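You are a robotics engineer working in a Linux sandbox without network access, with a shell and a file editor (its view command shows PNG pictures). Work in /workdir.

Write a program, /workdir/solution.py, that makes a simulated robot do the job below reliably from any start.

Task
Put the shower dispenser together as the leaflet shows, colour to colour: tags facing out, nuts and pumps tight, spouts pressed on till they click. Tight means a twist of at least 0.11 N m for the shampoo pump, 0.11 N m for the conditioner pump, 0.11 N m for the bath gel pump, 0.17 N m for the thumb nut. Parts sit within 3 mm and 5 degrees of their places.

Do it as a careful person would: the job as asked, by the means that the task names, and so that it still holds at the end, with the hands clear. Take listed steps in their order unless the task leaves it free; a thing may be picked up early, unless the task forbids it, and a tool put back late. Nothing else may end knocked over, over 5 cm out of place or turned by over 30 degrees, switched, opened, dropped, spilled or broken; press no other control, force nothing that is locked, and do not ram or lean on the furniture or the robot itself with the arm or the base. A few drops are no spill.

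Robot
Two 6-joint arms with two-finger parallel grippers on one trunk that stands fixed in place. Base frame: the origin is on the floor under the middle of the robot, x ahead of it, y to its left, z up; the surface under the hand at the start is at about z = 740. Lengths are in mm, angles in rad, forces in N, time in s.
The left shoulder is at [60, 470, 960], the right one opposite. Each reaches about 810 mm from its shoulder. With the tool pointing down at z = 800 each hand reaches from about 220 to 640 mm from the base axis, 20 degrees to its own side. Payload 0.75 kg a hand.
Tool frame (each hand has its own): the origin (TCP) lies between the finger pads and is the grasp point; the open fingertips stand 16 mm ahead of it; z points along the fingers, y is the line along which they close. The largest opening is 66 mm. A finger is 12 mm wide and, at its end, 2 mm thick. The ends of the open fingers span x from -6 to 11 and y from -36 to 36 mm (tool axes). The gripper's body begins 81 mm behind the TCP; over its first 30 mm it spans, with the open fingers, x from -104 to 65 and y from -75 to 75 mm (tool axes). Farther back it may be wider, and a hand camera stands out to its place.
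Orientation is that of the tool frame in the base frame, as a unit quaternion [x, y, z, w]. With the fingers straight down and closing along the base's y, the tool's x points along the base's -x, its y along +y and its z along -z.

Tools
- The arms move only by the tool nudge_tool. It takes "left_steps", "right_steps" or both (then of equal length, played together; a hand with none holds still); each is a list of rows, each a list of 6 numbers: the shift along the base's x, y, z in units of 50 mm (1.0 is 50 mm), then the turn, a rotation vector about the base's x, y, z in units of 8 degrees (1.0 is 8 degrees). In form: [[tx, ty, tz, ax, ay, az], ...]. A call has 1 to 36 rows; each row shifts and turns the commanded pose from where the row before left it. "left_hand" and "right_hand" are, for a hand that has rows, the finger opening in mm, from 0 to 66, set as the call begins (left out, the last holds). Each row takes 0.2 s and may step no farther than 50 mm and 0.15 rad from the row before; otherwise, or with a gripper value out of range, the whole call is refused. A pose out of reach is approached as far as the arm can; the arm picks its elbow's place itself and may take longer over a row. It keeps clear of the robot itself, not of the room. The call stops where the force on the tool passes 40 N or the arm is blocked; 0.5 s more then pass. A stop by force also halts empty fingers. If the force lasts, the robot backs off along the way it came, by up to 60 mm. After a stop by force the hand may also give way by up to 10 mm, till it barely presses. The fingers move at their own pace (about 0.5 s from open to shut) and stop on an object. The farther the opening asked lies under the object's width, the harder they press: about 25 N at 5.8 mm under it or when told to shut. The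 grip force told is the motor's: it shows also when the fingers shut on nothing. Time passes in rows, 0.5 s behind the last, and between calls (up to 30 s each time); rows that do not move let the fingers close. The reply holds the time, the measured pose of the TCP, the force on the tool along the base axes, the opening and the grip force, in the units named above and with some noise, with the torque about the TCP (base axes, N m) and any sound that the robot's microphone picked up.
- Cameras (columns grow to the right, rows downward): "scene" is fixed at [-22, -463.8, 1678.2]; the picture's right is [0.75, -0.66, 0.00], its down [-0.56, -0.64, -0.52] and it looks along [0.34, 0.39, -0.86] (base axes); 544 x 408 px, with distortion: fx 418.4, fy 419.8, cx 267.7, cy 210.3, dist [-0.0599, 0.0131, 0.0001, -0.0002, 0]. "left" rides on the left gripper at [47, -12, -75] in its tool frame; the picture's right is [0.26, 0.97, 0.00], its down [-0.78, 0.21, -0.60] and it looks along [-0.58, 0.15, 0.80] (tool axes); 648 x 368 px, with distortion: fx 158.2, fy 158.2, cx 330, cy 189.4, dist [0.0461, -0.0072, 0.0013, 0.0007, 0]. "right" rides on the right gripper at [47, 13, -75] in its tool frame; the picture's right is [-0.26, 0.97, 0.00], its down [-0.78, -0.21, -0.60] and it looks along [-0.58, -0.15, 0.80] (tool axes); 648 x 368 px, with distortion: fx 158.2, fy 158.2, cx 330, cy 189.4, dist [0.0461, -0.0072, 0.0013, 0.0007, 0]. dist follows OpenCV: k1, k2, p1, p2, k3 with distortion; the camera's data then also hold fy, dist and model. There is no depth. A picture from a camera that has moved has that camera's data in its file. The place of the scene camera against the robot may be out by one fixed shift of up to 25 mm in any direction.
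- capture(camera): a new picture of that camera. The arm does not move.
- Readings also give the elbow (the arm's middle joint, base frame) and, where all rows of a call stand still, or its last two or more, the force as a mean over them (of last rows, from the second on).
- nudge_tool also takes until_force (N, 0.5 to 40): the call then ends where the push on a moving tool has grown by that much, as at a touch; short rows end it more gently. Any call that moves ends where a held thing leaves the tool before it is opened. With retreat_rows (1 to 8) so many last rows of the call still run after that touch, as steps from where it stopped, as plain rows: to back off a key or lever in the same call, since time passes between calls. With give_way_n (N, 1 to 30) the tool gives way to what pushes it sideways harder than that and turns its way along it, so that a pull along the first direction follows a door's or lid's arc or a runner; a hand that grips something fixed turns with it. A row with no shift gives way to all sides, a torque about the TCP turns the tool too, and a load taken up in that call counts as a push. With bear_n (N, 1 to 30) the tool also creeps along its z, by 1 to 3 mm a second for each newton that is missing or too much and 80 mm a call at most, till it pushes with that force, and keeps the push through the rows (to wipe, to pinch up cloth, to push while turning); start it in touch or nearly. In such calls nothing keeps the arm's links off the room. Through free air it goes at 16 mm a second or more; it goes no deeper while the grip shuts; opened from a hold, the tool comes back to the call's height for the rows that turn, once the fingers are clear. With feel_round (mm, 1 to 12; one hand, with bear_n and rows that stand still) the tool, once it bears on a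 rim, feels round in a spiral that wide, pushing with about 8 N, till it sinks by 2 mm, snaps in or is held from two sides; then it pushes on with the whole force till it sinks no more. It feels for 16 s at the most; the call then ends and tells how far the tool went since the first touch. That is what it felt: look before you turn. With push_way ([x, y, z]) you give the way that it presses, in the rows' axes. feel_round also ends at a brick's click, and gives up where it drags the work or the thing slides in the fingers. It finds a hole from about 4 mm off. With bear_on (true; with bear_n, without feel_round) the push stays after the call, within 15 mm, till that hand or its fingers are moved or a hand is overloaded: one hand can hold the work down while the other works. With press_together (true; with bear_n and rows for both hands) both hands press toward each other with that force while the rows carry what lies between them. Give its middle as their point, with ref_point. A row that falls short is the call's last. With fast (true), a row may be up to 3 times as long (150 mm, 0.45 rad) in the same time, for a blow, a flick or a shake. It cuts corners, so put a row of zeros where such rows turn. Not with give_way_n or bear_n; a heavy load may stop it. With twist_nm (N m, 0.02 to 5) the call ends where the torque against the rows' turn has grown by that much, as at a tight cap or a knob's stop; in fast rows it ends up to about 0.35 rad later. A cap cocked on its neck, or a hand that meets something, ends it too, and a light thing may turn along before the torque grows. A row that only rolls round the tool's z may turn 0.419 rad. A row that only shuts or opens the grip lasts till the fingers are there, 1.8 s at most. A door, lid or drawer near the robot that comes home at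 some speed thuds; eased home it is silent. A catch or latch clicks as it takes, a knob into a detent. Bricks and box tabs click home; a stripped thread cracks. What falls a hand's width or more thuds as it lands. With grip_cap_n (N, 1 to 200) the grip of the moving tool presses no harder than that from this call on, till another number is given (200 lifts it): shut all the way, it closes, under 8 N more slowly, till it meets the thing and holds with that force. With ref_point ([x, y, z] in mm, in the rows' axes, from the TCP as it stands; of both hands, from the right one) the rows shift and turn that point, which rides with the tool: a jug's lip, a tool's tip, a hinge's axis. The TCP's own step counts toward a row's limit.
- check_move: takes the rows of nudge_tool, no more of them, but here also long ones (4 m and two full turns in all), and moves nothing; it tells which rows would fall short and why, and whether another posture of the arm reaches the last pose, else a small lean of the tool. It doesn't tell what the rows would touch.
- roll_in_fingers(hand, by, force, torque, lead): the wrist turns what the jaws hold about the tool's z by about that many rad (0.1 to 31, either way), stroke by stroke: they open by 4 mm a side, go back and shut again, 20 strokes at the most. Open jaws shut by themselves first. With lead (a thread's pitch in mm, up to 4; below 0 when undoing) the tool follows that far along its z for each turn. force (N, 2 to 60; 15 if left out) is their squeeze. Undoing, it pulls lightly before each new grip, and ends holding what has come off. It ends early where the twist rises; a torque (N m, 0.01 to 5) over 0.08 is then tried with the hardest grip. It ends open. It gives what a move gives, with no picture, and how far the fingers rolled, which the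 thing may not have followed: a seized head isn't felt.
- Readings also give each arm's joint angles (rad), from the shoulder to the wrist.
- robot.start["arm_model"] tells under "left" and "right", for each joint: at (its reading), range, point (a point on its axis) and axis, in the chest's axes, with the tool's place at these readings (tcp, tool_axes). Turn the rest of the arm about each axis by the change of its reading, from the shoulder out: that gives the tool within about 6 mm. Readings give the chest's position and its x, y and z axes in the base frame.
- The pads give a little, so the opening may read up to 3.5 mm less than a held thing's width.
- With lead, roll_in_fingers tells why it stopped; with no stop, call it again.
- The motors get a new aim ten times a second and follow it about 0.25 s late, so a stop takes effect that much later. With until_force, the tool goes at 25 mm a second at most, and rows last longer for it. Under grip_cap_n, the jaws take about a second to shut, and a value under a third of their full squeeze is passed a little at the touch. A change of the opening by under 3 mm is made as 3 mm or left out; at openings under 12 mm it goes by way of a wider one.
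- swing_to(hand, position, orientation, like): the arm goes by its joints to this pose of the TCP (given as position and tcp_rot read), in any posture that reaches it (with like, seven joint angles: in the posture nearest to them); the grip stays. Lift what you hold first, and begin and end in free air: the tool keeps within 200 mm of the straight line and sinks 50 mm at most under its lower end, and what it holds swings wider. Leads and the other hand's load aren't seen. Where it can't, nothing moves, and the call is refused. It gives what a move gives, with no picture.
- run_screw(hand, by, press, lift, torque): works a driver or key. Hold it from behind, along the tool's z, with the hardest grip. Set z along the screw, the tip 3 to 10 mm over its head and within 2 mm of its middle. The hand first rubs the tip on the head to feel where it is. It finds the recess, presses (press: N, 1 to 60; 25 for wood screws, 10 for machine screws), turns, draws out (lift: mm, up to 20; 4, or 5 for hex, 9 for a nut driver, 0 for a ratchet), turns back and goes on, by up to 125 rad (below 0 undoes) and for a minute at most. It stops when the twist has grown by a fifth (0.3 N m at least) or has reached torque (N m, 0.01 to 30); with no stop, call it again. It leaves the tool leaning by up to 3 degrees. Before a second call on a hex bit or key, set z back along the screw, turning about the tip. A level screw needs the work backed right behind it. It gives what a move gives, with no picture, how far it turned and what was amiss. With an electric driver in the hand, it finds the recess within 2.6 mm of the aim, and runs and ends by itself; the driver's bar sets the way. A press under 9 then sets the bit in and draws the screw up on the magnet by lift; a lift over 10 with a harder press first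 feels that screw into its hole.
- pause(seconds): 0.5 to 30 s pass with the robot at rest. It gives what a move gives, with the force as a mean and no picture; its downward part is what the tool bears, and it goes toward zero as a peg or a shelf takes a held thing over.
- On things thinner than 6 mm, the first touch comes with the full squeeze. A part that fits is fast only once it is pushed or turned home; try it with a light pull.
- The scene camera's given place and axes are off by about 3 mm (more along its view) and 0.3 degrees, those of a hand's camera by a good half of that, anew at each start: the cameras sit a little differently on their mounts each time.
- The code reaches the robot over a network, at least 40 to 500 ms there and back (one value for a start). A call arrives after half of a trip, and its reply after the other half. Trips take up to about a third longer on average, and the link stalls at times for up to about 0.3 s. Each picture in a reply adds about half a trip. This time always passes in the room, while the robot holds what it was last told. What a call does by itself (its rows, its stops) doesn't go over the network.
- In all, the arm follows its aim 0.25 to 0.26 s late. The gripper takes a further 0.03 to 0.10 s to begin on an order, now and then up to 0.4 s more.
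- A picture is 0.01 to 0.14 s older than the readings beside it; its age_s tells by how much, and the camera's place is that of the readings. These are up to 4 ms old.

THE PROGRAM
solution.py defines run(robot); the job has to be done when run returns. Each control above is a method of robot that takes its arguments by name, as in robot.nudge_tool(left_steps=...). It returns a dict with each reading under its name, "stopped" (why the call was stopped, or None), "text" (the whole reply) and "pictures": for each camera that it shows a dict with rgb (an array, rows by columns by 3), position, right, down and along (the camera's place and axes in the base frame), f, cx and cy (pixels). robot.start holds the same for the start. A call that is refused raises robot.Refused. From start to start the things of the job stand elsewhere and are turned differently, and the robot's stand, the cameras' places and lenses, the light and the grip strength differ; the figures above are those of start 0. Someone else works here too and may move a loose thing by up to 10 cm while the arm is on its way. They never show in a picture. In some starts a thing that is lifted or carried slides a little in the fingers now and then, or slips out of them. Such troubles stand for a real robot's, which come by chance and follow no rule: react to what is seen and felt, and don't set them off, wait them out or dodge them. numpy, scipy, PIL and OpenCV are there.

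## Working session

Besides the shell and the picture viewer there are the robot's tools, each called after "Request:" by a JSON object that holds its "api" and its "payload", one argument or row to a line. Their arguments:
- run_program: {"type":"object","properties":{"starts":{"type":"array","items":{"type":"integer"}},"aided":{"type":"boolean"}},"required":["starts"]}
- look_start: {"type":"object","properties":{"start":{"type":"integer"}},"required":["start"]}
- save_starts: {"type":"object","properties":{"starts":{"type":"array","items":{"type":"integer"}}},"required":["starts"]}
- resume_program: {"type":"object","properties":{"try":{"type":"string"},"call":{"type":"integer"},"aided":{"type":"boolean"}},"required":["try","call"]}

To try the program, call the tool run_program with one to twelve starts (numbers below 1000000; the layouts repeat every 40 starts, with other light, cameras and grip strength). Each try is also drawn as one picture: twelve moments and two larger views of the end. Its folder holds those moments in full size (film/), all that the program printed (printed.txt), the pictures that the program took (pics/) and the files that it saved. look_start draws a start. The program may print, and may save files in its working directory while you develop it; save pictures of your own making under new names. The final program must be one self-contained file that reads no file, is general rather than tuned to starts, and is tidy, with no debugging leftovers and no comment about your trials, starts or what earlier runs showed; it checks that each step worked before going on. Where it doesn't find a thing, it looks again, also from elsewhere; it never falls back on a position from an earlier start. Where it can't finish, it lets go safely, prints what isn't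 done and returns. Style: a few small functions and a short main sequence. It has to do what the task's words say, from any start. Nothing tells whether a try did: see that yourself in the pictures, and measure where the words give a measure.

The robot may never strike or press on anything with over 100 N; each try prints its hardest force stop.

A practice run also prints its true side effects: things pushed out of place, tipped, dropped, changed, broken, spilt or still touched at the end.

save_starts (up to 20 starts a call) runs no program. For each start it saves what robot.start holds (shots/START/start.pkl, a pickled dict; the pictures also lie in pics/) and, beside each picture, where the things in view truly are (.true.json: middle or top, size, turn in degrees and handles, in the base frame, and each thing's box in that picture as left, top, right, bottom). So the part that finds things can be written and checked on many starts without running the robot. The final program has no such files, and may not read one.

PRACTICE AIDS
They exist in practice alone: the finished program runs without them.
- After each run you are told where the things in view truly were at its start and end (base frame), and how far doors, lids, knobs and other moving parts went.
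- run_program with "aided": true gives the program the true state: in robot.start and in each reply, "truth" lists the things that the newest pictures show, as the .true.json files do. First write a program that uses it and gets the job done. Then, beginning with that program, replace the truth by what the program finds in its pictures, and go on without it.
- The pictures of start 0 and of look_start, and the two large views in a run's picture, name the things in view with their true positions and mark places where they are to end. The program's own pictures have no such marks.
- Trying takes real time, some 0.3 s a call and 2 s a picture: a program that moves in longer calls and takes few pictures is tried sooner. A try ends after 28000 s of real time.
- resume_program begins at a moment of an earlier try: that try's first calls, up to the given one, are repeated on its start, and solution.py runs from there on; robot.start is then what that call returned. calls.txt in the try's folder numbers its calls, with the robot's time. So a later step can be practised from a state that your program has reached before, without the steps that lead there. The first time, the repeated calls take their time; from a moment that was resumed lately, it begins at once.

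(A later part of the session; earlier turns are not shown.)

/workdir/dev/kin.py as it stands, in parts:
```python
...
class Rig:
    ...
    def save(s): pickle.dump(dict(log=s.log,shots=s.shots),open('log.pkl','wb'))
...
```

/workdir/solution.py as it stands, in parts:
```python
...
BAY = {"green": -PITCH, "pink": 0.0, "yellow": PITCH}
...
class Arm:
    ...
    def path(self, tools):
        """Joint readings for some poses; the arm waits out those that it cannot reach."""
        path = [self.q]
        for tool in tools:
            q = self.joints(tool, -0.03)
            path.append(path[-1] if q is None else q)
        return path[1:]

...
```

Request:
{"api": "run_program", "payload": {
  "starts": [360,361,362,363,364,365,366,367,368,369]
}}

```text
start 360: the program ran to its end; ended at 1659 s after 839 calls; force stops 0; side effects: none; picture: runs/061_start360/film.png
truly, at the start (base frame, mm): dispenser holder middle [378.0, -17.0, 809.0], turned -34.0 degrees; shampoo refill middle [510.0, 406.0, 809.0], turned -137.0 degrees; shampoo tag middle [388.0, 427.0, 762.0], turned -95.0 degrees; conditioner refill middle [347.0, 161.0, 809.0], turned 35.0 degrees; conditioner tag middle [375.0, 271.0, 762.0], turned -95.0 degrees; bath gel refill middle [466.0, 233.0, 809.0], turned 118.0 degrees; bath gel tag middle [381.0, 349.0, 762.0], turned -95.0 degrees; lock plate middle [273.0, 373.0, 755.0], turned -77.0 degrees; shampoo pump middle [384.0, -379.0, 751.0], turned 116.0 degrees; shampoo spout middle [250.0, -351.0, 750.0], turned -43.0 degrees; conditioner pump middle [236.0, -197.0, 751.0], turned -76.0 degrees; conditioner spout middle [465.0, -389.0, 750.0], turned 35.0 degrees; bath gel pump middle [548.0, -303.0, 751.0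], turned -178.0 degrees; bath gel spout middle [401.0, -186.0, 750.0], turned -105.0 degrees; thumb nut middle [573.0, -294.0, 746.0], turned -131.0 degrees; thumb nut middle [329.0, -294.0, 746.0], turned 82.0 degrees
truly, at the end (base frame, mm): dispenser holder middle [378.0, -16.0, 809.0], turned -35.0 degrees; shampoo refill middle [319.0, 30.0, 817.0], turned -123.0 degrees; shampoo tag middle [290.0, -12.0, 765.0], turned -35.0 degrees; conditioner refill middle [381.0, -13.0, 817.0], turned -125.0 degrees; conditioner tag middle [352.0, -55.0, 765.0], turned -35.0 degrees; bath gel refill middle [443.0, -55.0, 817.0], turned -36.0 degrees; bath gel tag middle [413.0, -96.0, 765.0], turned -34.0 degrees; lock plate middle [382.0, -12.0, 864.0], turned 145.0 degrees; shampoo pump middle [319.0, 30.0, 835.0], turned 0.0 degrees; shampoo spout middle [312.0, 19.0, 908.0], turned -32.0 degrees; conditioner pump middle [381.0, -13.0, 835.0], turned 86.0 degrees; conditioner spout middle [373.0, -23.0, 908.0], turned -36.0 degrees; bath gel pump middle [443.0, -55.0, 835.0], turned -130.0 degrees; bath gel spout middle [435.0, -66.0, 908.0], turned -36.0 degrees; thumb nut middle [486.0, -85.0, 873.0], turned 127.0 degrees; thumb nut middle [275.0, 61.0, 873.0], turned -145.0 degrees
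Trouble: the right arm finds no clear way.

start 361: the program ran to its end; ended at 1506 s after 775 calls; force stops 0; side effects: none; picture: runs/061_start361/film.png
truly, at the start (base frame, mm): dispenser holder middle [409.0, -52.0, 809.0], turned 91.0 degrees; shampoo refill middle [347.0, 502.0, 809.0], turned 121.0 degrees; shampoo tag middle [367.0, 375.0, 762.0], turned -114.0 degrees; conditioner refill middle [447.0, 453.0, 809.0], turned 122.0 degrees; conditioner tag middle [302.0, 233.0, 762.0], turned -114.0 degrees; bath gel refill middle [537.0, 80.0, 809.0], turned -111.0 degrees; bath gel tag middle [335.0, 304.0, 762.0], turned -114.0 degrees; lock plate middle [206.0, 250.0, 755.0], turned -94.0 degrees; shampoo pump middle [365.0, -290.0, 753.0], turned -87.0 degrees; shampoo spout middle [488.0, -385.0, 750.0], turned 0.0 degrees; conditioner pump middle [223.0, -276.0, 760.0], turned -46.0 degrees; conditioner spout middle [230.0, -455.0, 750.0], turned 180.0 degrees; bath gel pump middle [223.0, -216.0, 751.0], turned 155.0 degrees; bath gel spout middle [548.0, -204.0, 750.0], turned -53.0 degrees; thumb nut middle [211.0, -296.0, 746.0], turned -77.0 degrees; thumb nut middle [310.0, -415.0, 746.0], turned -83.0 degrees
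truly, at the end (base frame, mm): dispenser holder middle [363.0, 27.0, 809.0], turned 88.0 degrees; shampoo refill middle [355.0, -48.0, 817.0], turned 176.0 degrees; shampoo tag middle [406.0, -51.0, 765.0], turned 88.0 degrees; conditioner refill middle [359.0, 27.0, 817.0], turned -3.0 degrees; conditioner tag middle [409.0, 26.0, 765.0], turned 88.0 degrees; bath gel refill middle [361.0, 102.0, 817.0], turned -3.0 degrees; bath gel tag middle [413.0, 99.0, 765.0], turned 88.0 degrees; lock plate middle [358.0, 28.0, 864.0], turned -92.0 degrees; shampoo pump middle [355.0, -48.0, 835.0], turned 88.0 degrees; shampoo spout middle [368.0, -48.0, 908.0], turned 87.0 degrees; conditioner pump middle [359.0, 27.0, 835.0], turned 80.0 degrees; conditioner spout middle [372.0, 26.0, 908.0], turned 86.0 degrees; bath gel pump middle [361.0, 102.0, 835.0], turned 96.0 degrees; bath gel spout middle [374.0, 101.0, 908.0], turned 88.0 degrees; thumb nut middle [364.0, 155.0, 873.0], turned 178.0 degrees; thumb nut middle [353.0, -101.0, 873.0], turned -12.0 degrees
Trouble: the right arm was stopped: stopped in row 5 (right hand): the held thing left the tool; the commanded pose is now the measured one.

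start 362: the program ran to its end; ended at 1453 s after 817 calls; force stops 0; side effects: none; picture: runs/061_start362/film.png
truly, at the start (base frame, mm): dispenser holder middle [382.0, 5.0, 809.0], turned -101.0 degrees; shampoo refill middle [597.0, 69.0, 809.0], turned -163.0 degrees; shampoo tag middle [347.0, 398.0, 762.0], turned -78.0 degrees; conditioner refill middle [463.0, 492.0, 809.0], turned 117.0 degrees; conditioner tag middle [380.0, 245.0, 762.0], turned -78.0 degrees; bath gel refill middle [527.0, 331.0, 809.0], turned 145.0 degrees; bath gel tag middle [363.0, 322.0, 762.0], turned -78.0 degrees; lock plate middle [236.0, 309.0, 755.0], turned -89.0 degrees; shampoo pump middle [574.0, -332.0, 751.0], turned 14.0 degrees; shampoo spout middle [287.0, -232.0, 750.0], turned 1.0 degrees; conditioner pump middle [477.0, -370.0, 751.0], turned -100.0 degrees; conditioner spout middle [400.0, -319.0, 750.0], turned -42.0 degrees; bath gel pump middle [554.0, -136.0, 751.0], turned 71.0 degrees; bath gel spout middle [513.0, -55.0, 750.0], turned -74.0 degrees; thumb nut middle [240.0, -5.0, 746.0], turned 88.0 degrees; thumb nut middle [397.0, -253.0, 746.0], turned -177.0 degrees
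truly, at the end (base frame, mm): dispenser holder middle [379.0, 6.0, 809.0], turned -100.0 degrees; shampoo refill middle [397.0, 79.0, 817.0], turned 169.0 degrees; shampoo tag middle [346.0, 89.0, 765.0], turned -100.0 degrees; conditioner refill middle [384.0, 6.0, 817.0], turned 168.0 degrees; conditioner tag middle [333.0, 15.0, 765.0], turned -100.0 degrees; bath gel refill middle [370.0, -68.0, 817.0], turned 169.0 degrees; bath gel tag middle [320.0, -59.0, 765.0], turned -100.0 degrees; lock plate middle [384.0, 5.0, 864.0], turned 80.0 degrees; shampoo pump middle [397.0, 79.0, 835.0], turned 92.0 degrees; shampoo spout middle [384.0, 82.0, 908.0], turned -101.0 degrees; conditioner pump middle [384.0, 6.0, 835.0], turned 77.0 degrees; conditioner spout middle [371.0, 8.0, 908.0], turned -102.0 degrees; bath gel pump middle [370.0, -68.0, 835.0], turned 86.0 degrees; bath gel spout middle [358.0, -66.0, 908.0], turned -98.0 degrees; thumb nut middle [406.0, 132.0, 873.0], turned -178.0 degrees; thumb nut middle [361.0, -120.0, 873.0], turned 89.0 degrees
Trouble: the right arm finds no clear way.

start 363: the program ran to its end; ended at 1307 s after 727 calls; force stops 0; side effects: none; picture: runs/061_start363/film.png
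truly, at the start (base frame, mm): dispenser holder middle [392.0, -30.0, 809.0], turned -88.0 degrees; shampoo refill middle [534.0, 307.0, 809.0], turned -105.0 degrees; shampoo tag middle [416.0, 359.0, 762.0], turned -112.0 degrees; conditioner refill middle [553.0, -21.0, 809.0], turned 81.0 degrees; conditioner tag middle [358.0, 215.0, 762.0], turned -112.0 degrees; bath gel refill middle [528.0, 154.0, 809.0], turned 64.0 degrees; bath gel tag middle [387.0, 287.0, 762.0], turned -112.0 degrees; lock plate middle [276.0, 266.0, 755.0], turned -85.0 degrees; shampoo pump middle [554.0, -160.0, 751.0], turned -162.0 degrees; shampoo spout middle [314.0, -464.0, 750.0], turned -21.0 degrees; conditioner pump middle [320.0, -212.0, 754.0], turned -38.0 degrees; conditioner spout middle [601.0, -341.0, 750.0], turned -151.0 degrees; bath gel pump middle [399.0, -525.0, 751.0], turned 158.0 degrees; bath gel spout middle [494.0, -493.0, 750.0], turned 67.0 degrees; thumb nut middle [284.0, 42.0, 746.0], turned -151.0 degrees; thumb nut middle [381.0, -224.0, 746.0], turned -113.0 degrees
truly, at the end (base frame, mm): dispenser holder middle [393.0, -31.0, 809.0], turned -88.0 degrees; shampoo refill middle [395.0, 44.0, 817.0], turned -178.0 degrees; shampoo tag middle [345.0, 43.0, 765.0], turned -88.0 degrees; conditioner refill middle [398.0, -31.0, 817.0], turned 91.0 degrees; conditioner tag middle [347.0, -33.0, 765.0], turned -89.0 degrees; bath gel refill middle [400.0, -106.0, 817.0], turned 90.0 degrees; bath gel tag middle [350.0, -108.0, 765.0], turned -88.0 degrees; lock plate middle [399.0, -32.0, 864.0], turned 92.0 degrees; shampoo pump middle [395.0, 44.0, 835.0], turned 114.0 degrees; shampoo spout middle [382.0, 44.0, 908.0], turned -89.0 degrees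; conditioner pump middle [398.0, -31.0, 835.0], turned 92.0 degrees; conditioner spout middle [385.0, -31.0, 908.0], turned -89.0 degrees; bath gel pump middle [400.0, -106.0, 835.0], turned 108.0 degrees; bath gel spout middle [387.0, -106.0, 908.0], turned -89.0 degrees; thumb nut middle [402.0, -159.0, 873.0], turned 87.0 degrees; thumb nut middle [394.0, 97.0, 873.0], turned -131.0 degrees

start 364: the program ran to its end; ended at 1607 s after 888 calls; force stops 1, the hardest at 40 N; side effects: none; picture: runs/061_start364/film.png
truly, at the start (base frame, mm): dispenser holder middle [432.0, 88.0, 809.0], turned -91.0 degrees; shampoo refill middle [621.0, 317.0, 809.0], turned -97.0 degrees; shampoo tag middle [457.0, 495.0, 762.0], turned -104.0 degrees; conditioner refill middle [314.0, 86.0, 809.0], turned 107.0 degrees; conditioner tag middle [418.0, 344.0, 762.0], turned -104.0 degrees; bath gel refill middle [529.0, 469.0, 809.0], turned -180.0 degrees; bath gel tag middle [437.0, 419.0, 762.0], turned -104.0 degrees; lock plate middle [326.0, 403.0, 755.0], turned -90.0 degrees; shampoo pump middle [634.0, 112.0, 751.0], turned -61.0 degrees; shampoo spout middle [415.0, -359.0, 750.0], turned -119.0 degrees; conditioner pump middle [554.0, -25.0, 751.0], turned 173.0 degrees; conditioner spout middle [340.0, -339.0, 750.0], turned 137.0 degrees; bath gel pump middle [349.0, -232.0, 760.0], turned -98.0 degrees; bath gel spout middle [403.0, -254.0, 750.0], turned 25.0 degrees; thumb nut middle [434.0, -139.0, 746.0], turned -93.0 degrees; thumb nut middle [351.0, -95.0, 746.0], turned 170.0 degrees
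truly, at the end (base frame, mm): dispenser holder middle [433.0, 86.0, 809.0], turned -92.0 degrees; shampoo refill middle [441.0, 161.0, 817.0], turned 176.0 degrees; shampoo tag middle [390.0, 162.0, 765.0], turned -92.0 degrees; conditioner refill middle [439.0, 86.0, 817.0], turned 88.0 degrees; conditioner tag middle [388.0, 87.0, 765.0], turned -92.0 degrees; bath gel refill middle [436.0, 11.0, 817.0], turned -92.0 degrees; bath gel tag middle [385.0, 12.0, 765.0], turned -92.0 degrees; lock plate middle [439.0, 85.0, 864.0], turned -92.0 degrees; shampoo pump middle [441.0, 161.0, 835.0], turned 66.0 degrees; shampoo spout middle [428.0, 161.0, 908.0], turned -91.0 degrees; conditioner pump middle [439.0, 86.0, 835.0], turned 90.0 degrees; conditioner spout middle [426.0, 86.0, 908.0], turned -91.0 degrees; bath gel pump middle [436.0, 11.0, 835.0], turned 97.0 degrees; bath gel spout middle [423.0, 11.0, 908.0], turned -91.0 degrees; thumb nut middle [442.0, 214.0, 873.0], turned -57.0 degrees; thumb nut middle [434.0, -42.0, 873.0], turned -36.0 degrees
Trouble: the right arm was stopped: stopped in row 4 (right hand): the force on the tool passed its limit at 40 N (the readings are from after the stop); the commanded pose is now the measured one.

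start 365: the program ran to its end; ended at 1618 s after 782 calls; force stops 0; side effects: none; picture: runs/061_start365/film.png
truly, at the start (base frame, mm): dispenser holder middle [388.0, 60.0, 809.0], turned -92.0 degrees; shampoo refill middle [519.0, 182.0, 809.0], turned 72.0 degrees; shampoo tag middle [410.0, 413.0, 762.0], turned -109.0 degrees; conditioner refill middle [492.0, 257.0, 809.0], turned -93.0 degrees; conditioner tag middle [358.0, 266.0, 762.0], turned -109.0 degrees; bath gel refill middle [487.0, 532.0, 809.0], turned 58.0 degrees; bath gel tag middle [384.0, 340.0, 762.0], turned -109.0 degrees; lock plate middle [273.0, 312.0, 755.0], turned -88.0 degrees; shampoo pump middle [454.0, -317.0, 755.0], turned 138.0 degrees; shampoo spout middle [291.0, -325.0, 750.0], turned 66.0 degrees; conditioner pump middle [225.0, -259.0, 751.0], turned 19.0 degrees; conditioner spout middle [272.0, -1.0, 750.0], turned 179.0 degrees; bath gel pump middle [637.0, -278.0, 751.0], turned -169.0 degrees; bath gel spout middle [515.0, -123.0, 750.0], turned -74.0 degrees; thumb nut middle [596.0, -186.0, 746.0], turned 124.0 degrees; thumb nut middle [338.0, -176.0, 746.0], turned -142.0 degrees
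truly, at the end (base frame, mm): dispenser holder middle [387.0, 60.0, 809.0], turned -92.0 degrees; shampoo refill middle [395.0, 135.0, 817.0], turned -1.0 degrees; shampoo tag middle [344.0, 136.0, 765.0], turned -92.0 degrees; conditioner refill middle [391.0, 59.0, 817.0], turned -93.0 degrees; conditioner tag middle [341.0, 61.0, 765.0], turned -93.0 degrees; bath gel refill middle [389.0, -16.0, 817.0], turned 176.0 degrees; bath gel tag middle [338.0, -14.0, 765.0], turned -92.0 degrees; lock plate middle [392.0, 59.0, 864.0], turned -92.0 degrees; shampoo pump middle [395.0, 135.0, 835.0], turned 115.0 degrees; shampoo spout middle [382.0, 136.0, 908.0], turned -95.0 degrees; conditioner pump middle [391.0, 59.0, 835.0], turned 108.0 degrees; conditioner spout middle [378.0, 59.0, 908.0], turned -92.0 degrees; bath gel pump middle [389.0, -16.0, 835.0], turned 103.0 degrees; bath gel spout middle [376.0, -15.0, 908.0], turned -94.0 degrees; thumb nut middle [387.0, -68.0, 873.0], turned 160.0 degrees; thumb nut middle [397.0, 187.0, 873.0], turned 71.0 degrees
Trouble: the thumb nut does not go in.

start 366: the program ran to its end; ended at 1506 s after 779 calls; force stops 0; side effects: none; picture: runs/061_start366/film.png
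truly, at the start (base frame, mm): dispenser holder middle [489.0, -42.0, 809.0], turned -82.0 degrees; shampoo refill middle [544.0, 252.0, 809.0], turned 44.0 degrees; shampoo tag middle [439.0, 319.0, 762.0], turned -97.0 degrees; conditioner refill middle [582.0, 372.0, 809.0], turned 53.0 degrees; conditioner tag middle [418.0, 164.0, 762.0], turned -97.0 degrees; bath gel refill middle [462.0, 468.0, 809.0], turned -77.0 degrees; bath gel tag middle [429.0, 241.0, 762.0], turned -97.0 degrees; lock plate middle [347.0, 250.0, 755.0], turned -88.0 degrees; shampoo pump middle [614.0, -318.0, 751.0], turned -37.0 degrees; shampoo spout middle [383.0, -452.0, 750.0], turned 57.0 degrees; conditioner pump middle [280.0, -107.0, 749.0], turned 83.0 degrees; conditioner spout middle [297.0, -305.0, 750.0], turned 13.0 degrees; bath gel pump middle [355.0, -314.0, 751.0], turned 44.0 degrees; bath gel spout middle [557.0, -456.0, 750.0], turned 80.0 degrees; thumb nut middle [363.0, -248.0, 746.0], turned -57.0 degrees; thumb nut middle [699.0, -221.0, 746.0], turned -105.0 degrees
truly, at the end (base frame, mm): dispenser holder middle [390.0, -52.0, 809.0], turned -119.0 degrees; shampoo refill middle [431.0, 12.0, 817.0], turned 60.0 degrees; shampoo tag middle [386.0, 35.0, 765.0], turned -118.0 degrees; conditioner refill middle [395.0, -54.0, 817.0], turned -30.0 degrees; conditioner tag middle [350.0, -31.0, 765.0], turned -119.0 degrees; bath gel refill middle [358.0, -120.0, 817.0], turned 150.0 degrees; bath gel tag middle [314.0, -96.0, 765.0], turned -118.0 degrees; lock plate middle [396.0, -54.0, 864.0], turned 61.0 degrees; shampoo pump middle [431.0, 12.0, 835.0], turned 3.0 degrees; shampoo spout middle [419.0, 18.0, 908.0], turned -118.0 degrees;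 conditioner pump middle [395.0, -54.0, 835.0], turned 51.0 degrees; conditioner spout middle [384.0, -48.0, 908.0], turned -120.0 degrees; bath gel pump middle [358.0, -120.0, 835.0], turned -123.0 degrees; bath gel spout middle [347.0, -114.0, 908.0], turned -118.0 degrees; thumb nut middle [456.0, 58.0, 873.0], turned -143.0 degrees; thumb nut middle [333.0, -167.0, 873.0], turned -14.0 degrees

start 367: the program ran to its end; ended at 1877 s after 890 calls; force stops 0; side effects: none; picture: runs/061_start367/film.png
truly, at the start (base frame, mm): dispenser holder middle [393.0, -50.0, 809.0], turned -90.0 degrees; shampoo refill middle [492.0, 239.0, 809.0], turned 2.0 degrees; shampoo tag middle [346.0, 303.0, 762.0], turned -92.0 degrees; conditioner refill middle [583.0, 114.0, 809.0], turned -8.0 degrees; conditioner tag middle [341.0, 147.0, 762.0], turned -92.0 degrees; bath gel refill middle [482.0, 421.0, 809.0], turned -121.0 degrees; bath gel tag middle [343.0, 225.0, 762.0], turned -92.0 degrees; lock plate middle [265.0, 220.0, 755.0], turned -89.0 degrees; shampoo pump middle [486.0, 7.0, 751.0], turned 15.0 degrees; shampoo spout middle [273.0, -321.0, 750.0], turned -21.0 degrees; conditioner pump middle [587.0, -414.0, 751.0], turned 126.0 degrees; conditioner spout middle [246.0, -247.0, 750.0], turned -161.0 degrees; bath gel pump middle [584.0, -165.0, 751.0], turned 3.0 degrees; bath gel spout middle [282.0, -479.0, 750.0], turned -67.0 degrees; thumb nut middle [223.0, -25.0, 746.0], turned -168.0 degrees; thumb nut middle [303.0, -189.0, 746.0], turned 85.0 degrees
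truly, at the end (base frame, mm): dispenser holder middle [389.0, -48.0, 809.0], turned -88.0 degrees; shampoo refill middle [392.0, 27.0, 817.0], turned -178.0 degrees; shampoo tag middle [340.0, 25.0, 765.0], turned -88.0 degrees; conditioner refill middle [394.0, -48.0, 817.0], turned 0.0 degrees; conditioner tag middle [342.0, -50.0, 765.0], turned -89.0 degrees; bath gel refill middle [396.0, -122.0, 817.0], turned -90.0 degrees; bath gel tag middle [345.0, -125.0, 765.0], turned -88.0 degrees; lock plate middle [393.0, -49.0, 864.0], turned 92.0 degrees; shampoo pump middle [392.0, 27.0, 835.0], turned 112.0 degrees; shampoo spout middle [379.0, 27.0, 908.0], turned -90.0 degrees; conditioner pump middle [394.0, -48.0, 835.0], turned -129.0 degrees; conditioner spout middle [381.0, -47.0, 908.0], turned -91.0 degrees; bath gel pump middle [396.0, -122.0, 835.0], turned -47.0 degrees; bath gel spout middle [383.0, -123.0, 908.0], turned -89.0 degrees; thumb nut middle [390.0, 80.0, 873.0], turned -54.0 degrees; thumb nut middle [397.0, -176.0, 873.0], turned -19.0 degrees
Trouble: the left arm was stopped: stopped in row 6 (left hand): the held thing left the tool; the commanded pose is now the measured one.
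Trouble: the shampoo refill does not go in.
Trouble: the shampoo refill does not go in.
Trouble: the right arm was held up.
Trouble: the bath gel pump does not sit right.
Trouble: the shampoo spout does not go in.

start 368: the program ran to its end; ended at 1463 s after 768 calls; force stops 0; side effects: none; picture: runs/061_start368/film.png
truly, at the start (base frame, mm): dispenser holder middle [384.0, 23.0, 809.0], turned -84.0 degrees; shampoo refill middle [457.0, 230.0, 809.0], turned -109.0 degrees; shampoo tag middle [361.0, 415.0, 762.0], turned -82.0 degrees; conditioner refill middle [525.0, 108.0, 809.0], turned -120.0 degrees; conditioner tag middle [382.0, 260.0, 762.0], turned -82.0 degrees; bath gel refill middle [485.0, 483.0, 809.0], turned -113.0 degrees; bath gel tag middle [372.0, 338.0, 762.0], turned -82.0 degrees; lock plate middle [251.0, 359.0, 755.0], turned -98.0 degrees; shampoo pump middle [220.0, -81.0, 751.0], turned 154.0 degrees; shampoo spout middle [519.0, -392.0, 750.0], turned -72.0 degrees; conditioner pump middle [509.0, 0.0, 751.0], turned 71.0 degrees; conditioner spout middle [237.0, -392.0, 750.0], turned 36.0 degrees; bath gel pump middle [600.0, -105.0, 751.0], turned -114.0 degrees; bath gel spout middle [339.0, -236.0, 750.0], turned -9.0 degrees; thumb nut middle [265.0, 97.0, 746.0], turned -45.0 degrees; thumb nut middle [242.0, -1.0, 746.0], turned -115.0 degrees
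truly, at the end (base frame, mm): dispenser holder middle [385.0, 25.0, 809.0], turned -84.0 degrees; shampoo refill middle [383.0, 100.0, 817.0], turned -176.0 degrees; shampoo tag middle [331.0, 95.0, 765.0], turned -85.0 degrees; conditioner refill middle [389.0, 26.0, 817.0], turned -174.0 degrees; conditioner tag middle [339.0, 19.0, 765.0], turned -85.0 degrees; bath gel refill middle [397.0, -50.0, 817.0], turned 4.0 degrees; bath gel tag middle [346.0, -54.0, 765.0], turned -85.0 degrees; lock plate middle [390.0, 26.0, 864.0], turned -84.0 degrees; shampoo pump middle [383.0, 100.0, 835.0], turned 97.0 degrees; shampoo spout middle [370.0, 98.0, 908.0], turned -84.0 degrees; conditioner pump middle [389.0, 26.0, 835.0], turned 75.0 degrees; conditioner spout middle [376.0, 24.0, 908.0], turned -83.0 degrees; bath gel pump middle [397.0, -50.0, 835.0], turned 116.0 degrees; bath gel spout middle [384.0, -51.0, 908.0], turned -86.0 degrees; thumb nut middle [377.0, 153.0, 873.0], turned -57.0 degrees; thumb nut middle [402.0, -102.0, 873.0], turned -75.0 degrees
Trouble: the left arm was stopped: stopped in row 8 (left hand): the held thing left the tool; the commanded pose is now the measured one.
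Trouble: the left arm was stopped: stopped in row 5 (left hand): the held thing left the tool; the commanded pose is now the measured one.
Trouble: the right arm finds no clear way.

start 369: the program ran to its end; ended at 2075 s after 937 calls; force stops 0; side effects: none; picture: runs/061_start369/film.png
truly, at the start (base frame, mm): dispenser holder middle [513.0, 4.0, 809.0], turned 57.0 degrees; shampoo refill middle [529.0, 236.0, 809.0], turned -87.0 degrees; shampoo tag middle [398.0, 391.0, 762.0], turned -86.0 degrees; conditioner refill middle [549.0, 326.0, 809.0], turned 16.0 degrees; conditioner tag middle [408.0, 236.0, 762.0], turned -86.0 degrees; bath gel refill middle [580.0, 475.0, 809.0], turned -157.0 degrees; bath gel tag middle [403.0, 313.0, 762.0], turned -86.0 degrees; lock plate middle [322.0, 257.0, 755.0], turned -89.0 degrees; shampoo pump middle [639.0, -305.0, 751.0], turned -145.0 degrees; shampoo spout middle [494.0, -461.0, 750.0], turned 50.0 degrees; conditioner pump middle [354.0, -406.0, 751.0], turned -37.0 degrees; conditioner spout middle [671.0, -447.0, 750.0], turned 38.0 degrees; bath gel pump middle [362.0, -333.0, 751.0], turned -84.0 degrees; bath gel spout middle [292.0, -138.0, 750.0], turned -33.0 degrees; thumb nut middle [477.0, -334.0, 746.0], turned 28.0 degrees; thumb nut middle [346.0, -18.0, 746.0], turned 153.0 degrees
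truly, at the end (base frame, mm): dispenser holder middle [445.0, 29.0, 809.0], turned 85.0 degrees; shampoo refill middle [433.0, -45.0, 817.0], turned -95.0 degrees; shampoo tag middle [485.0, -51.0, 765.0], turned 85.0 degrees; conditioner refill middle [440.0, 29.0, 817.0], turned 83.0 degrees; conditioner tag middle [490.0, 24.0, 765.0], turned 85.0 degrees; bath gel refill middle [447.0, 104.0, 817.0], turned 84.0 degrees; bath gel tag middle [498.0, 99.0, 765.0], turned 85.0 degrees; lock plate middle [439.0, 29.0, 864.0], turned 85.0 degrees; shampoo pump middle [433.0, -45.0, 835.0], turned 86.0 degrees; shampoo spout middle [446.0, -46.0, 908.0], turned 84.0 degrees; conditioner pump middle [440.0, 29.0, 835.0], turned 99.0 degrees; conditioner spout middle [453.0, 28.0, 909.0], turned 82.0 degrees; bath gel pump middle [447.0, 104.0, 835.0], turned 93.0 degrees; bath gel spout middle [460.0, 103.0, 908.0], turned 85.0 degrees; thumb nut middle [452.0, 157.0, 873.0], turned -28.0 degrees; thumb nut middle [429.0, -98.0, 873.0], turned 41.0 degrees
Trouble: the bath gel pump does not go in.
Trouble: the right arm was held up.
Trouble: the right arm was held up.
Trouble: the right arm was held up.
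Trouble: the right arm was held up.
Trouble: the right arm was held up.
Trouble: the right arm was held up.
Trouble: the right arm was held up.
Trouble: the right arm was held up.
```

```bash
cd /workdir; cmp solution.py runs/061_start369/solution.py && echo same; cat > /tmp/m.py <<'E'
import numpy as np
R={360:([378,-16,-35],[(319,30),(381,-13),(443,-55)],[(290,-12,-35),(352,-55,-35),(413,-96,-34)],(382,-12),[(312,19,-32),(373,-23,-36),(435,-66,-36)],[(486,-85),(275,61)]),
361:([363,27,88],[(355,-48),(359,27),(361,102)],[(406,-51,88),(409,26,88),(413,99,88)],(358,28),[(368,-48,87),(372,26,86),(374,101,88)],[(364,155),(353,-101)]),
362:([379,6,-100],[(397,79),(384,6),(370,-68)],[(346,89,-100),(333,15,-100),(320,-59,-100)],(384,5),[(384,82,-101),(371,8,-102),(358,-66,-98)],[(406,132),(361,-120)]),
363:([393,-31,-88],[(395,44),(398,-31),(400,-106)],[(345,43,-88),(347,-33,-89),(350,-108,-88)],(399,-32),[(382,44,-89),(385,-31,-89),(387,-106,-89)],[(402,-159),(394,97)]),
364:([433,86,-92],[(441,161),(439,86),(436,11)],[(390,162,-92),(388,87,-92),(385,12,-92)],(439,85),[(428,161,-91),(426,86,-91),(423,11,-91)],[(442,214),(434,-42)]),
365:([387,60,-92],[(395,135),(391,59),(389,-16)],[(344,136,-92),(341,61,-93),(338,-14,-92)],(392,59),[(382,136,-95),(378,59,-92),(376,-15,-94)],[(387,-68),(397,187)]),
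366:([390,-52,-119],[(431,12),(395,-54),(358,-120)],[(386,35,-118),(350,-31,-119),(314,-96,-118)],(396,-54),[(419,18,-118),(384,-48,-120),(347,-114,-118)],[(456,58),(333,-167)]),
367:([389,-48,-88],[(392,27),(394,-48),(396,-122)],[(340,25,-88),(342,-50,-89),(345,-125,-88)],(393,-49),[(379,27,-90),(381,-47,-91),(383,-123,-89)],[(390,80),(397,-176)]),
368:([385,25,-84],[(383,100),(389,26),(397,-50)],[(331,95,-85),(339,19,-85),(346,-54,-85)],(390,26),[(370,98,-84),(376,24,-83),(384,-51,-86)],[(377,153),(402,-102)]),
369:([445,29,85],[(433,-45),(440,29),(447,104)],[(485,-51,85),(490,24,85),(498,99,85)],(439,29),[(446,-46,84),(453,28,82),(460,103,85)],[(452,157),(429,-98)])}
import sys;sys.path.insert(0,'/workdir');import solution as S
for s,(h,re,tg,pl,sp,nu) in R.items():
    a=np.radians(h[2]);M=np.array([[np.cos(a),np.sin(a)],[-np.sin(a),np.cos(a)]]);f=lambda p:M@(np.array(p[:2])-h[:2])
    xs=list(S.BAY.values());n=np.linalg.norm
    print(s,'refill %.1f tag %.1f plate %.1f spout %.1f nut %.1f'%(max(n(f(p)-(x,S.ROW)) for p,x in zip(re,xs)),max(n(f(p)-(x,S.CLIP)) for p,x in zip(tg,xs)),n(f(pl)-(0,S.ROW)),max(n(f(p)-(x,S.ROW-13)) for p,x in zip(sp,xs)),max(n([abs(f(p)[0])-S.POST,f(p)[1]-S.ROW]) for p in nu)),'yaw',max(abs(p[2]-h[2]) for p in tg+sp))
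E
python3 /tmp/m.py; rm -rf /workdir/__pycache__; grep -h "press \|placed" runs/05[5-8]*/notes.txt | grep -B3 -A1 snap | head -24 | cut -c1-170; grep -h "yaw .*TRUE" runs/05[5-8]*/notes.txt | grep "\] yaw" | head -8 | cut -c1-140
```

```text
same
360 refill 1.2 tag 1.2 plate 1.1 spout 1.5 nut 1.1 yaw 3
361 refill 1.0 tag 1.7 plate 0.8 spout 1.2 nut 1.5 yaw 2
362 refill 1.2 tag 1.2 plate 0.2 spout 0.8 nut 1.2 yaw 2
363 refill 0.7 tag 1.1 plate 1.5 spout 0.7 nut 0.5 yaw 1
364 refill 1.0 tag 1.4 plate 1.3 spout 1.0 nut 0.5 yaw 1
365 refill 1.3 tag 0.9 plate 0.8 spout 1.6 nut 0.9 yaw 3
366 refill 0.9 tag 1.5 plate 1.7 spout 1.0 nut 0.9 yaw 1
367 refill 1.0 tag 0.8 plate 1.5 spout 1.3 nut 1.5 yaw 3
368 refill 1.2 tag 1.2 plate 0.5 spout 1.1 nut 1.4 yaw 2
369 refill 0.6 tag 1.5 plate 1.1 spout 0.6 nut 0.8 yaw 3
[877 t1597 p7] press 9 [ 0.36 -1.15  1.51 -0.1  -0.08  0.05] [0.3, -1.3, 16.7] 
[878 t1598 p7] press 13 [-0.64 -0.27  0.21 -0.04  0.   -0.06] [5.2, -6.4, 10.6] snap
[881 t1602 p7] placed TRUE [-0.1  1.2  0. ] yaw 1 tilt 0
--
[658 t1226 p115] press 17 [-2.26 -1.53  0.2  -0.57  0.52  0.03] [7.1, 15.9, 19.9] 
[659 t1227 p115] press 22 [-2.52 -3.33 -2.61 -0.87  0.82 -0.8 ] [9.4, 20.7, 26.1] 
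[660 t1228 p115] press 28 [-3.09 -3.86 -2.61 -1.06  0.97 -0.84] [5.3, 8.4, 19.3] 
[694 t1308 p119] press 9 [-1.02  0.2   0.33  0.11 -0.04  0.25] [1.1, -1.7, 17.0] snap
[697 t1312 p119] placed TRUE [0.2 0.4 0. ] yaw 0 tilt 0
[722 t1363 p124] press 9 [-1.07  0.74  0.29 -0.19 -0.25  0.11] [-3.6, 3.1, 18.2] snap
[725 t1367 p124] placed TRUE [1.3 0.  0. ] yaw 0 tilt 0
[749 t1403 p129] press 9 [-0.44  0.17 -0.    0.07  0.11  0.16] [3.9, 7.5, 12.8] snap
[752 t1407 p129] placed TRUE [ 0.3 -0.4  0. ] yaw -1 tilt 0
--
[1225 t3280 p355] press 17 [-0.12  0.97 -1.08  0.55  0.59  0.03] [5.5, -7.3, 6.5] 
[1226 t3282 p355] press 22 [-0.22  1.16 -1.47  0.32  0.49  0.35] [6.6, -6.8, 9.3] 
[1227 t3283 p355] press 28 [-0.53  1.76 -2.07  0.29  0.44  0.02] [12.9, -16.3, 15.5] 
[1245 t3319 p357] press 9 [ 1.96  0.33  0.45  0.27 -0.08  0.07] [6.3, -6.8, 17.1] snap
[1248 t3323 p357] placed TRUE [0.9 0.3 0. ] yaw 1 tilt 0
[1270 t3368 p362] press 9 [-0.72 -0.28  1.93  0.12 -0.1   0.06] [-2.2, -1.9, 14.1] 
[1271 t3370 p362] press 13 [-0.62 -0.28  1.93  0.08 -0.08 -0.02] [-2.8, -1.6, 14.5] 
[1272 t3371 p362] press 17 [-0.13  0.3   0.59 -0.17  0.11  0.02] [-6.9, -8.5, 15.7] snap
[1275 t3375 p362] placed TRUE [-1.1  1.   0. ] yaw -5 tilt 0
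[1317 t3454 p368] press 9 [-0.08 -0.75  0.76 -0.06 -0.01 -0.03] [1.7, -0.3, 18.0] snap
[876 t1596 p7] yaw 0.20 TRUE [-0.2  2.1  3. ] yaw 1 tilt 2
[655 t1221 p115] yaw 0.80 TRUE [ 1.  -0.2  3.6] yaw -4 tilt 8
[693 t1306 p119] yaw 0.03 TRUE [-0.2  2.2  1.5] yaw 0 tilt 5
[721 t1361 p124] yaw 0.19 TRUE [-0.   0.   1.3] yaw 0 tilt 6
[748 t1401 p129] yaw 0.09 TRUE [ 1.   0.6 -0. ] yaw -1 tilt 5
[1222 t3275 p355] yaw -0.35 TRUE [0.2 1.5 2.3] yaw 1 tilt 3
[1244 t3317 p357] yaw -0.11 TRUE [0.8 1.5 2.2] yaw 1 tilt 3
[1269 t3366 p362] yaw 0.08 TRUE [-0.7  0.4 -0.2] yaw -4 tilt 2
```

View /workdir/runs/061_start369/film.png

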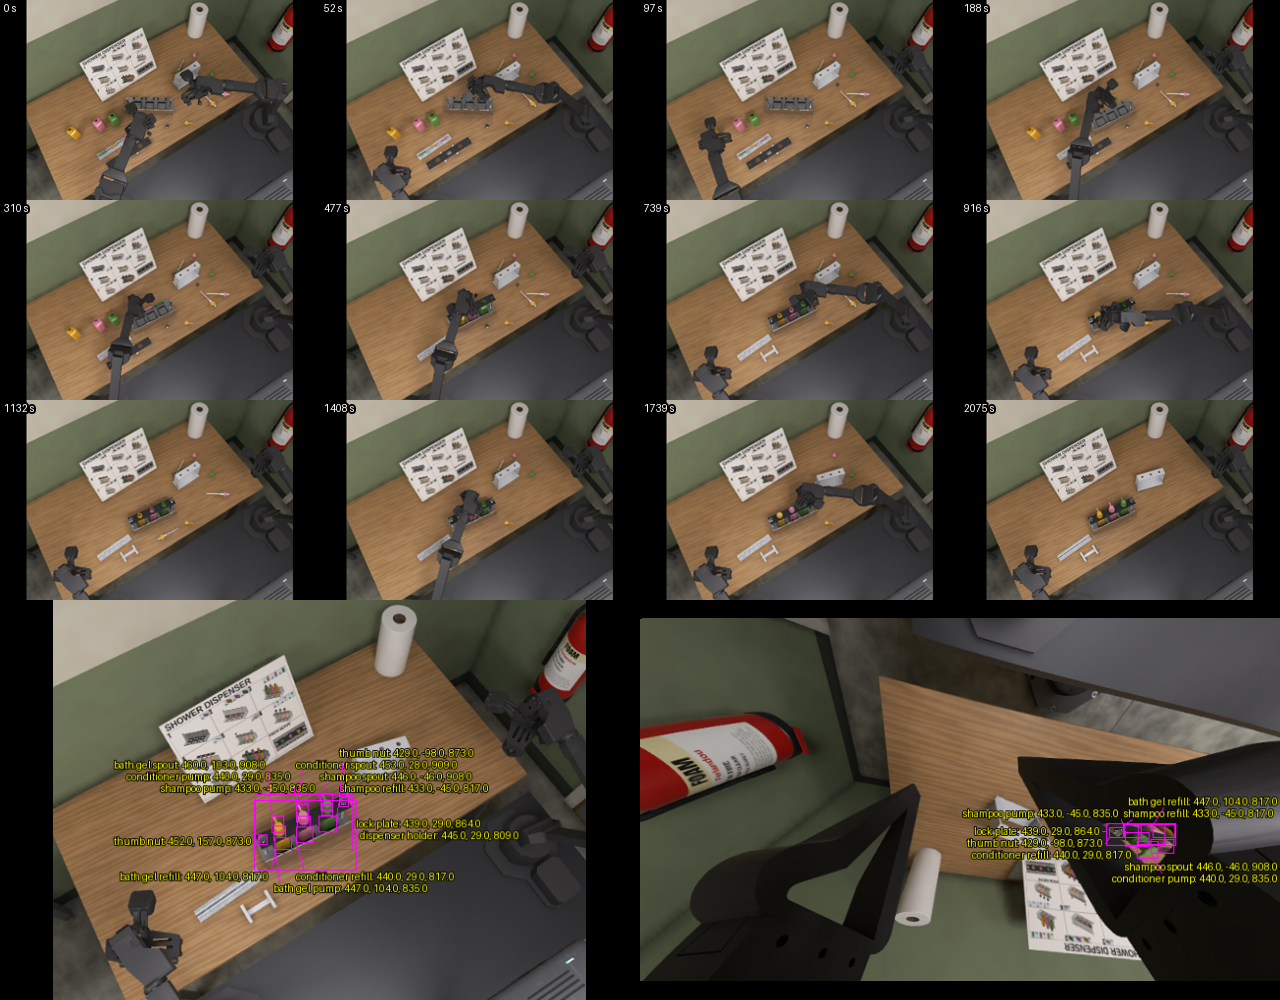

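```bash
cd /workdir; python3 - <<'E'
import glob
from PIL import Image,ImageDraw
W=Image.new('RGB',(4*480,3*360))
for i,s in enumerate(range(360,370)):
    fs=sorted(glob.glob(f'runs/061_start{s}/film/*'));f=[x for x in fs if x.endswith(('png','jpg'))]
    if i==0: print(f)
    im=Image.open(f[11] if len(f)>11 else f[-1]).convert('RGB').resize((480,360));ImageDraw.Draw(im).text((5,5),str(s),fill='yellow');W.paste(im,(i%4*480,i//4*360))
W.save('view/ends061.png')
E
grep -c "" solution.py; grep -n "#" solution.py | grep -v "^[0-9]*:# ---" | head; grep -h "Not done\|Stopped:\|Not tidied" runs/061_*/printed.txt; grep -c "left the tool" runs/061_*/printed.txt | grep -v :0; grep -c "held up" runs/061_*/printed.txt | grep -v :0; grep -c "not go in\|not sit" runs/061_*/printed.txt | grep -v :0
```

```text
['runs/061_start360/film/00_0s.png', 'runs/061_start360/film/01_49s.png', 'runs/061_start360/film/02_83s.png', 'runs/061_start360/film/03_165s.png', 'runs/061_start360/film/04_276s.png', 'runs/061_start360/film/05_421s.png', 'runs/061_start360/film/06_580s.png', 'runs/061_start360/film/07_795s.png', 'runs/061_start360/film/08_979s.png', 'runs/061_start360/film/09_1205s.png', 'runs/061_start360/film/10_1408s.png', 'runs/061_start360/film/11_1659s.png']
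2466
runs/061_start361/printed.txt:1
runs/061_start367/printed.txt:1
runs/061_start368/printed.txt:2
runs/061_start367/printed.txt:1
runs/061_start369/printed.txt:8
runs/061_start365/printed.txt:1
runs/061_start367/printed.txt:4
runs/061_start369/printed.txt:1
```

View /workdir/view/ends061.png

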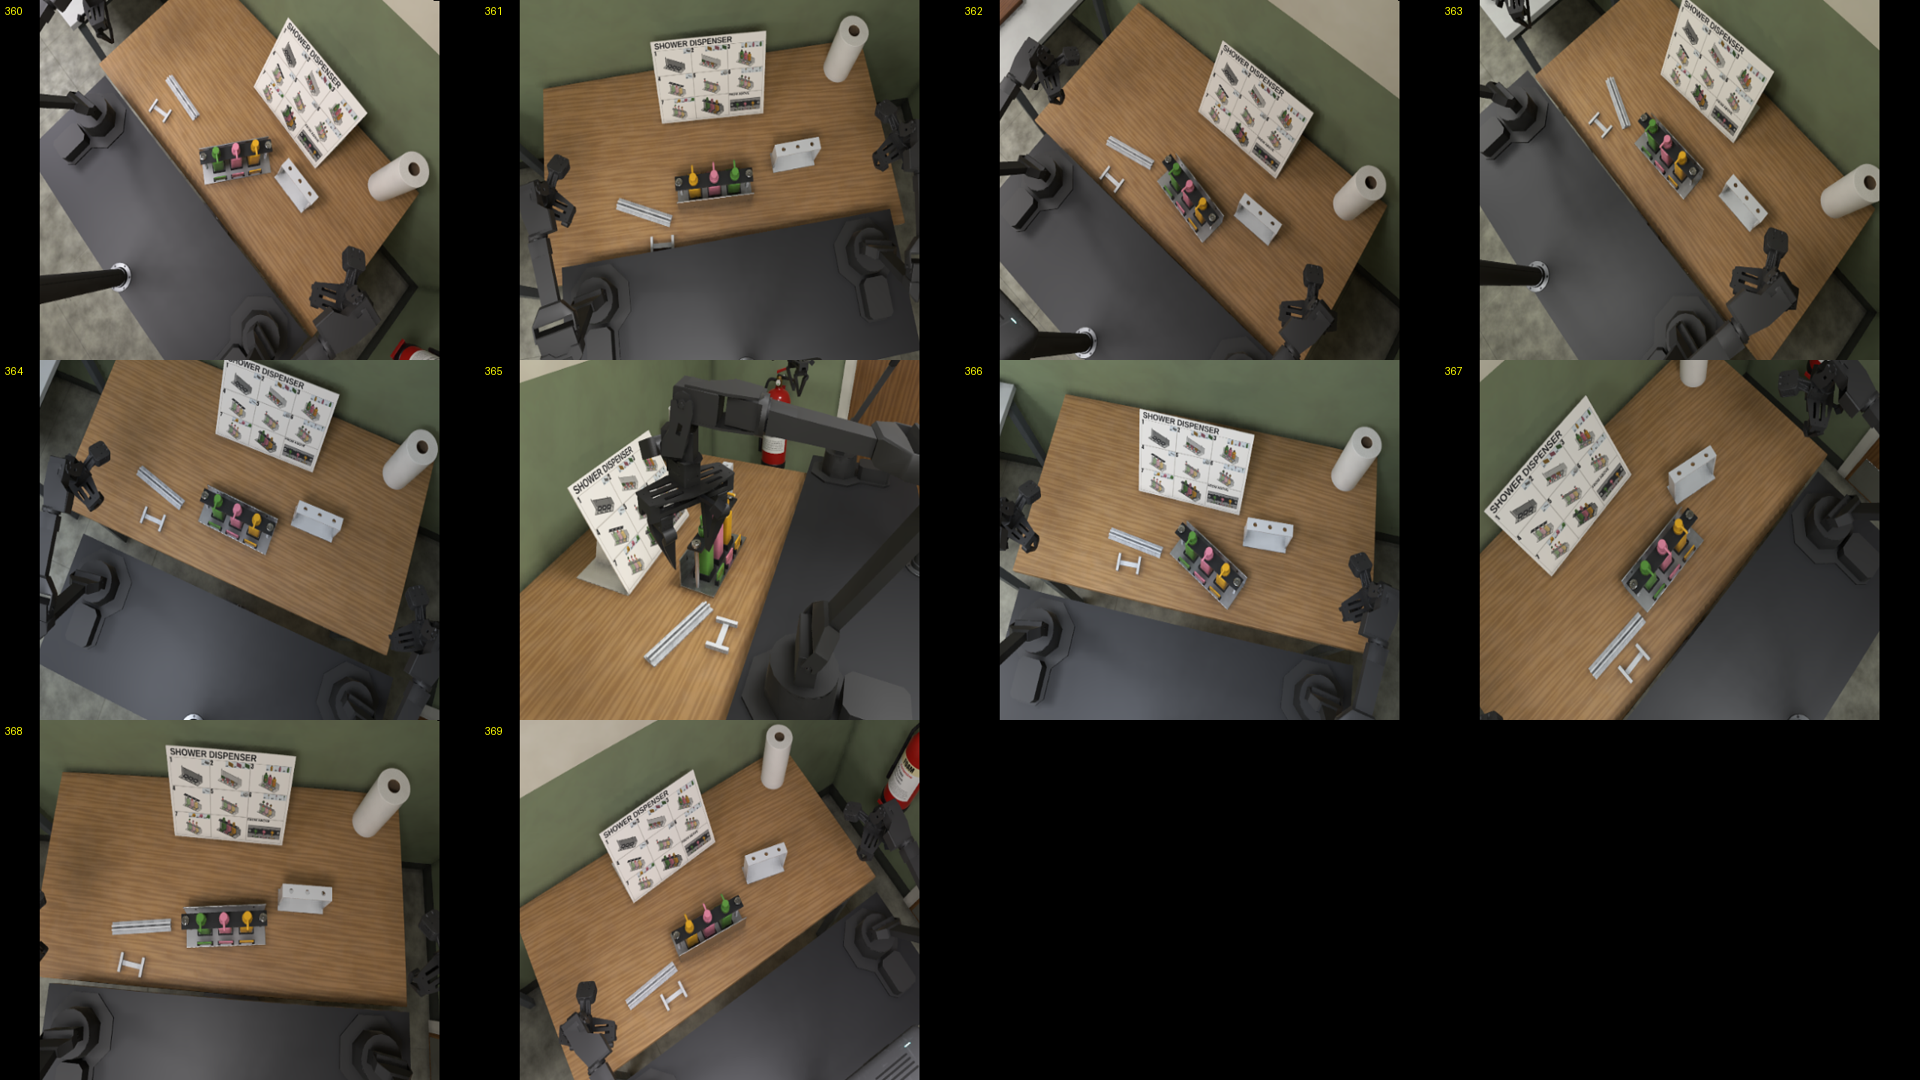

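```bash
cd /workdir/runs/061_start365; ls film; tail -4 calls.txt; cat printed.txt
```

```text
00_0s.png
01_53s.png
02_86s.png
03_173s.png
04_240s.png
05_376s.png
06_534s.png
07_774s.png
08_920s.png
09_1132s.png
10_1323s.png
11_1618s.png
779 1601.4 s capture
780 1607.5 s nudge_tool
781 1607.8 s capture
782 1617.6 s nudge_tool
Trouble: the thumb nut does not go in.
```

View /workdir/runs/061_start365/film.png

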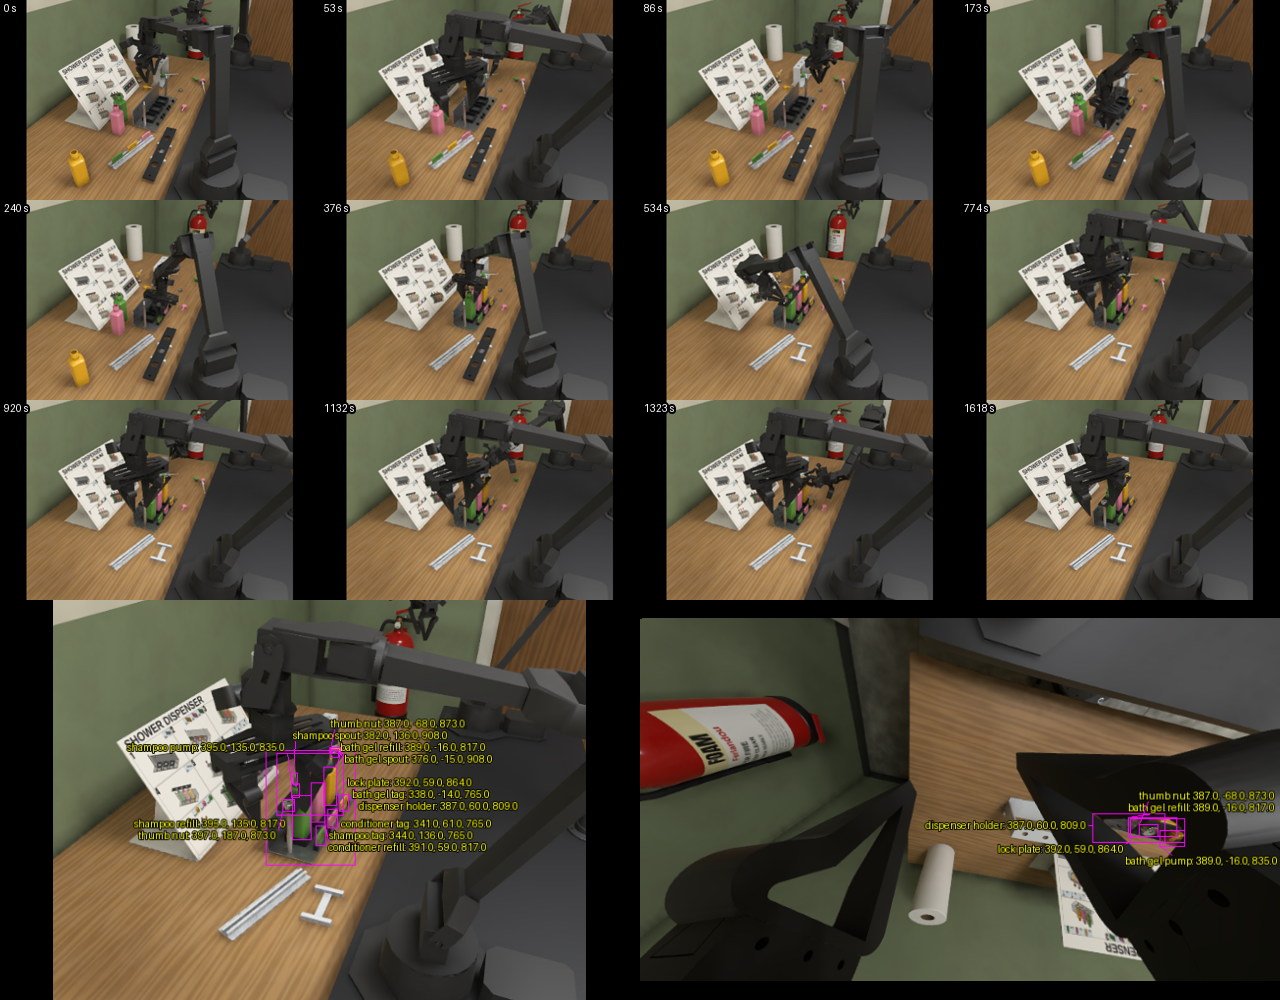

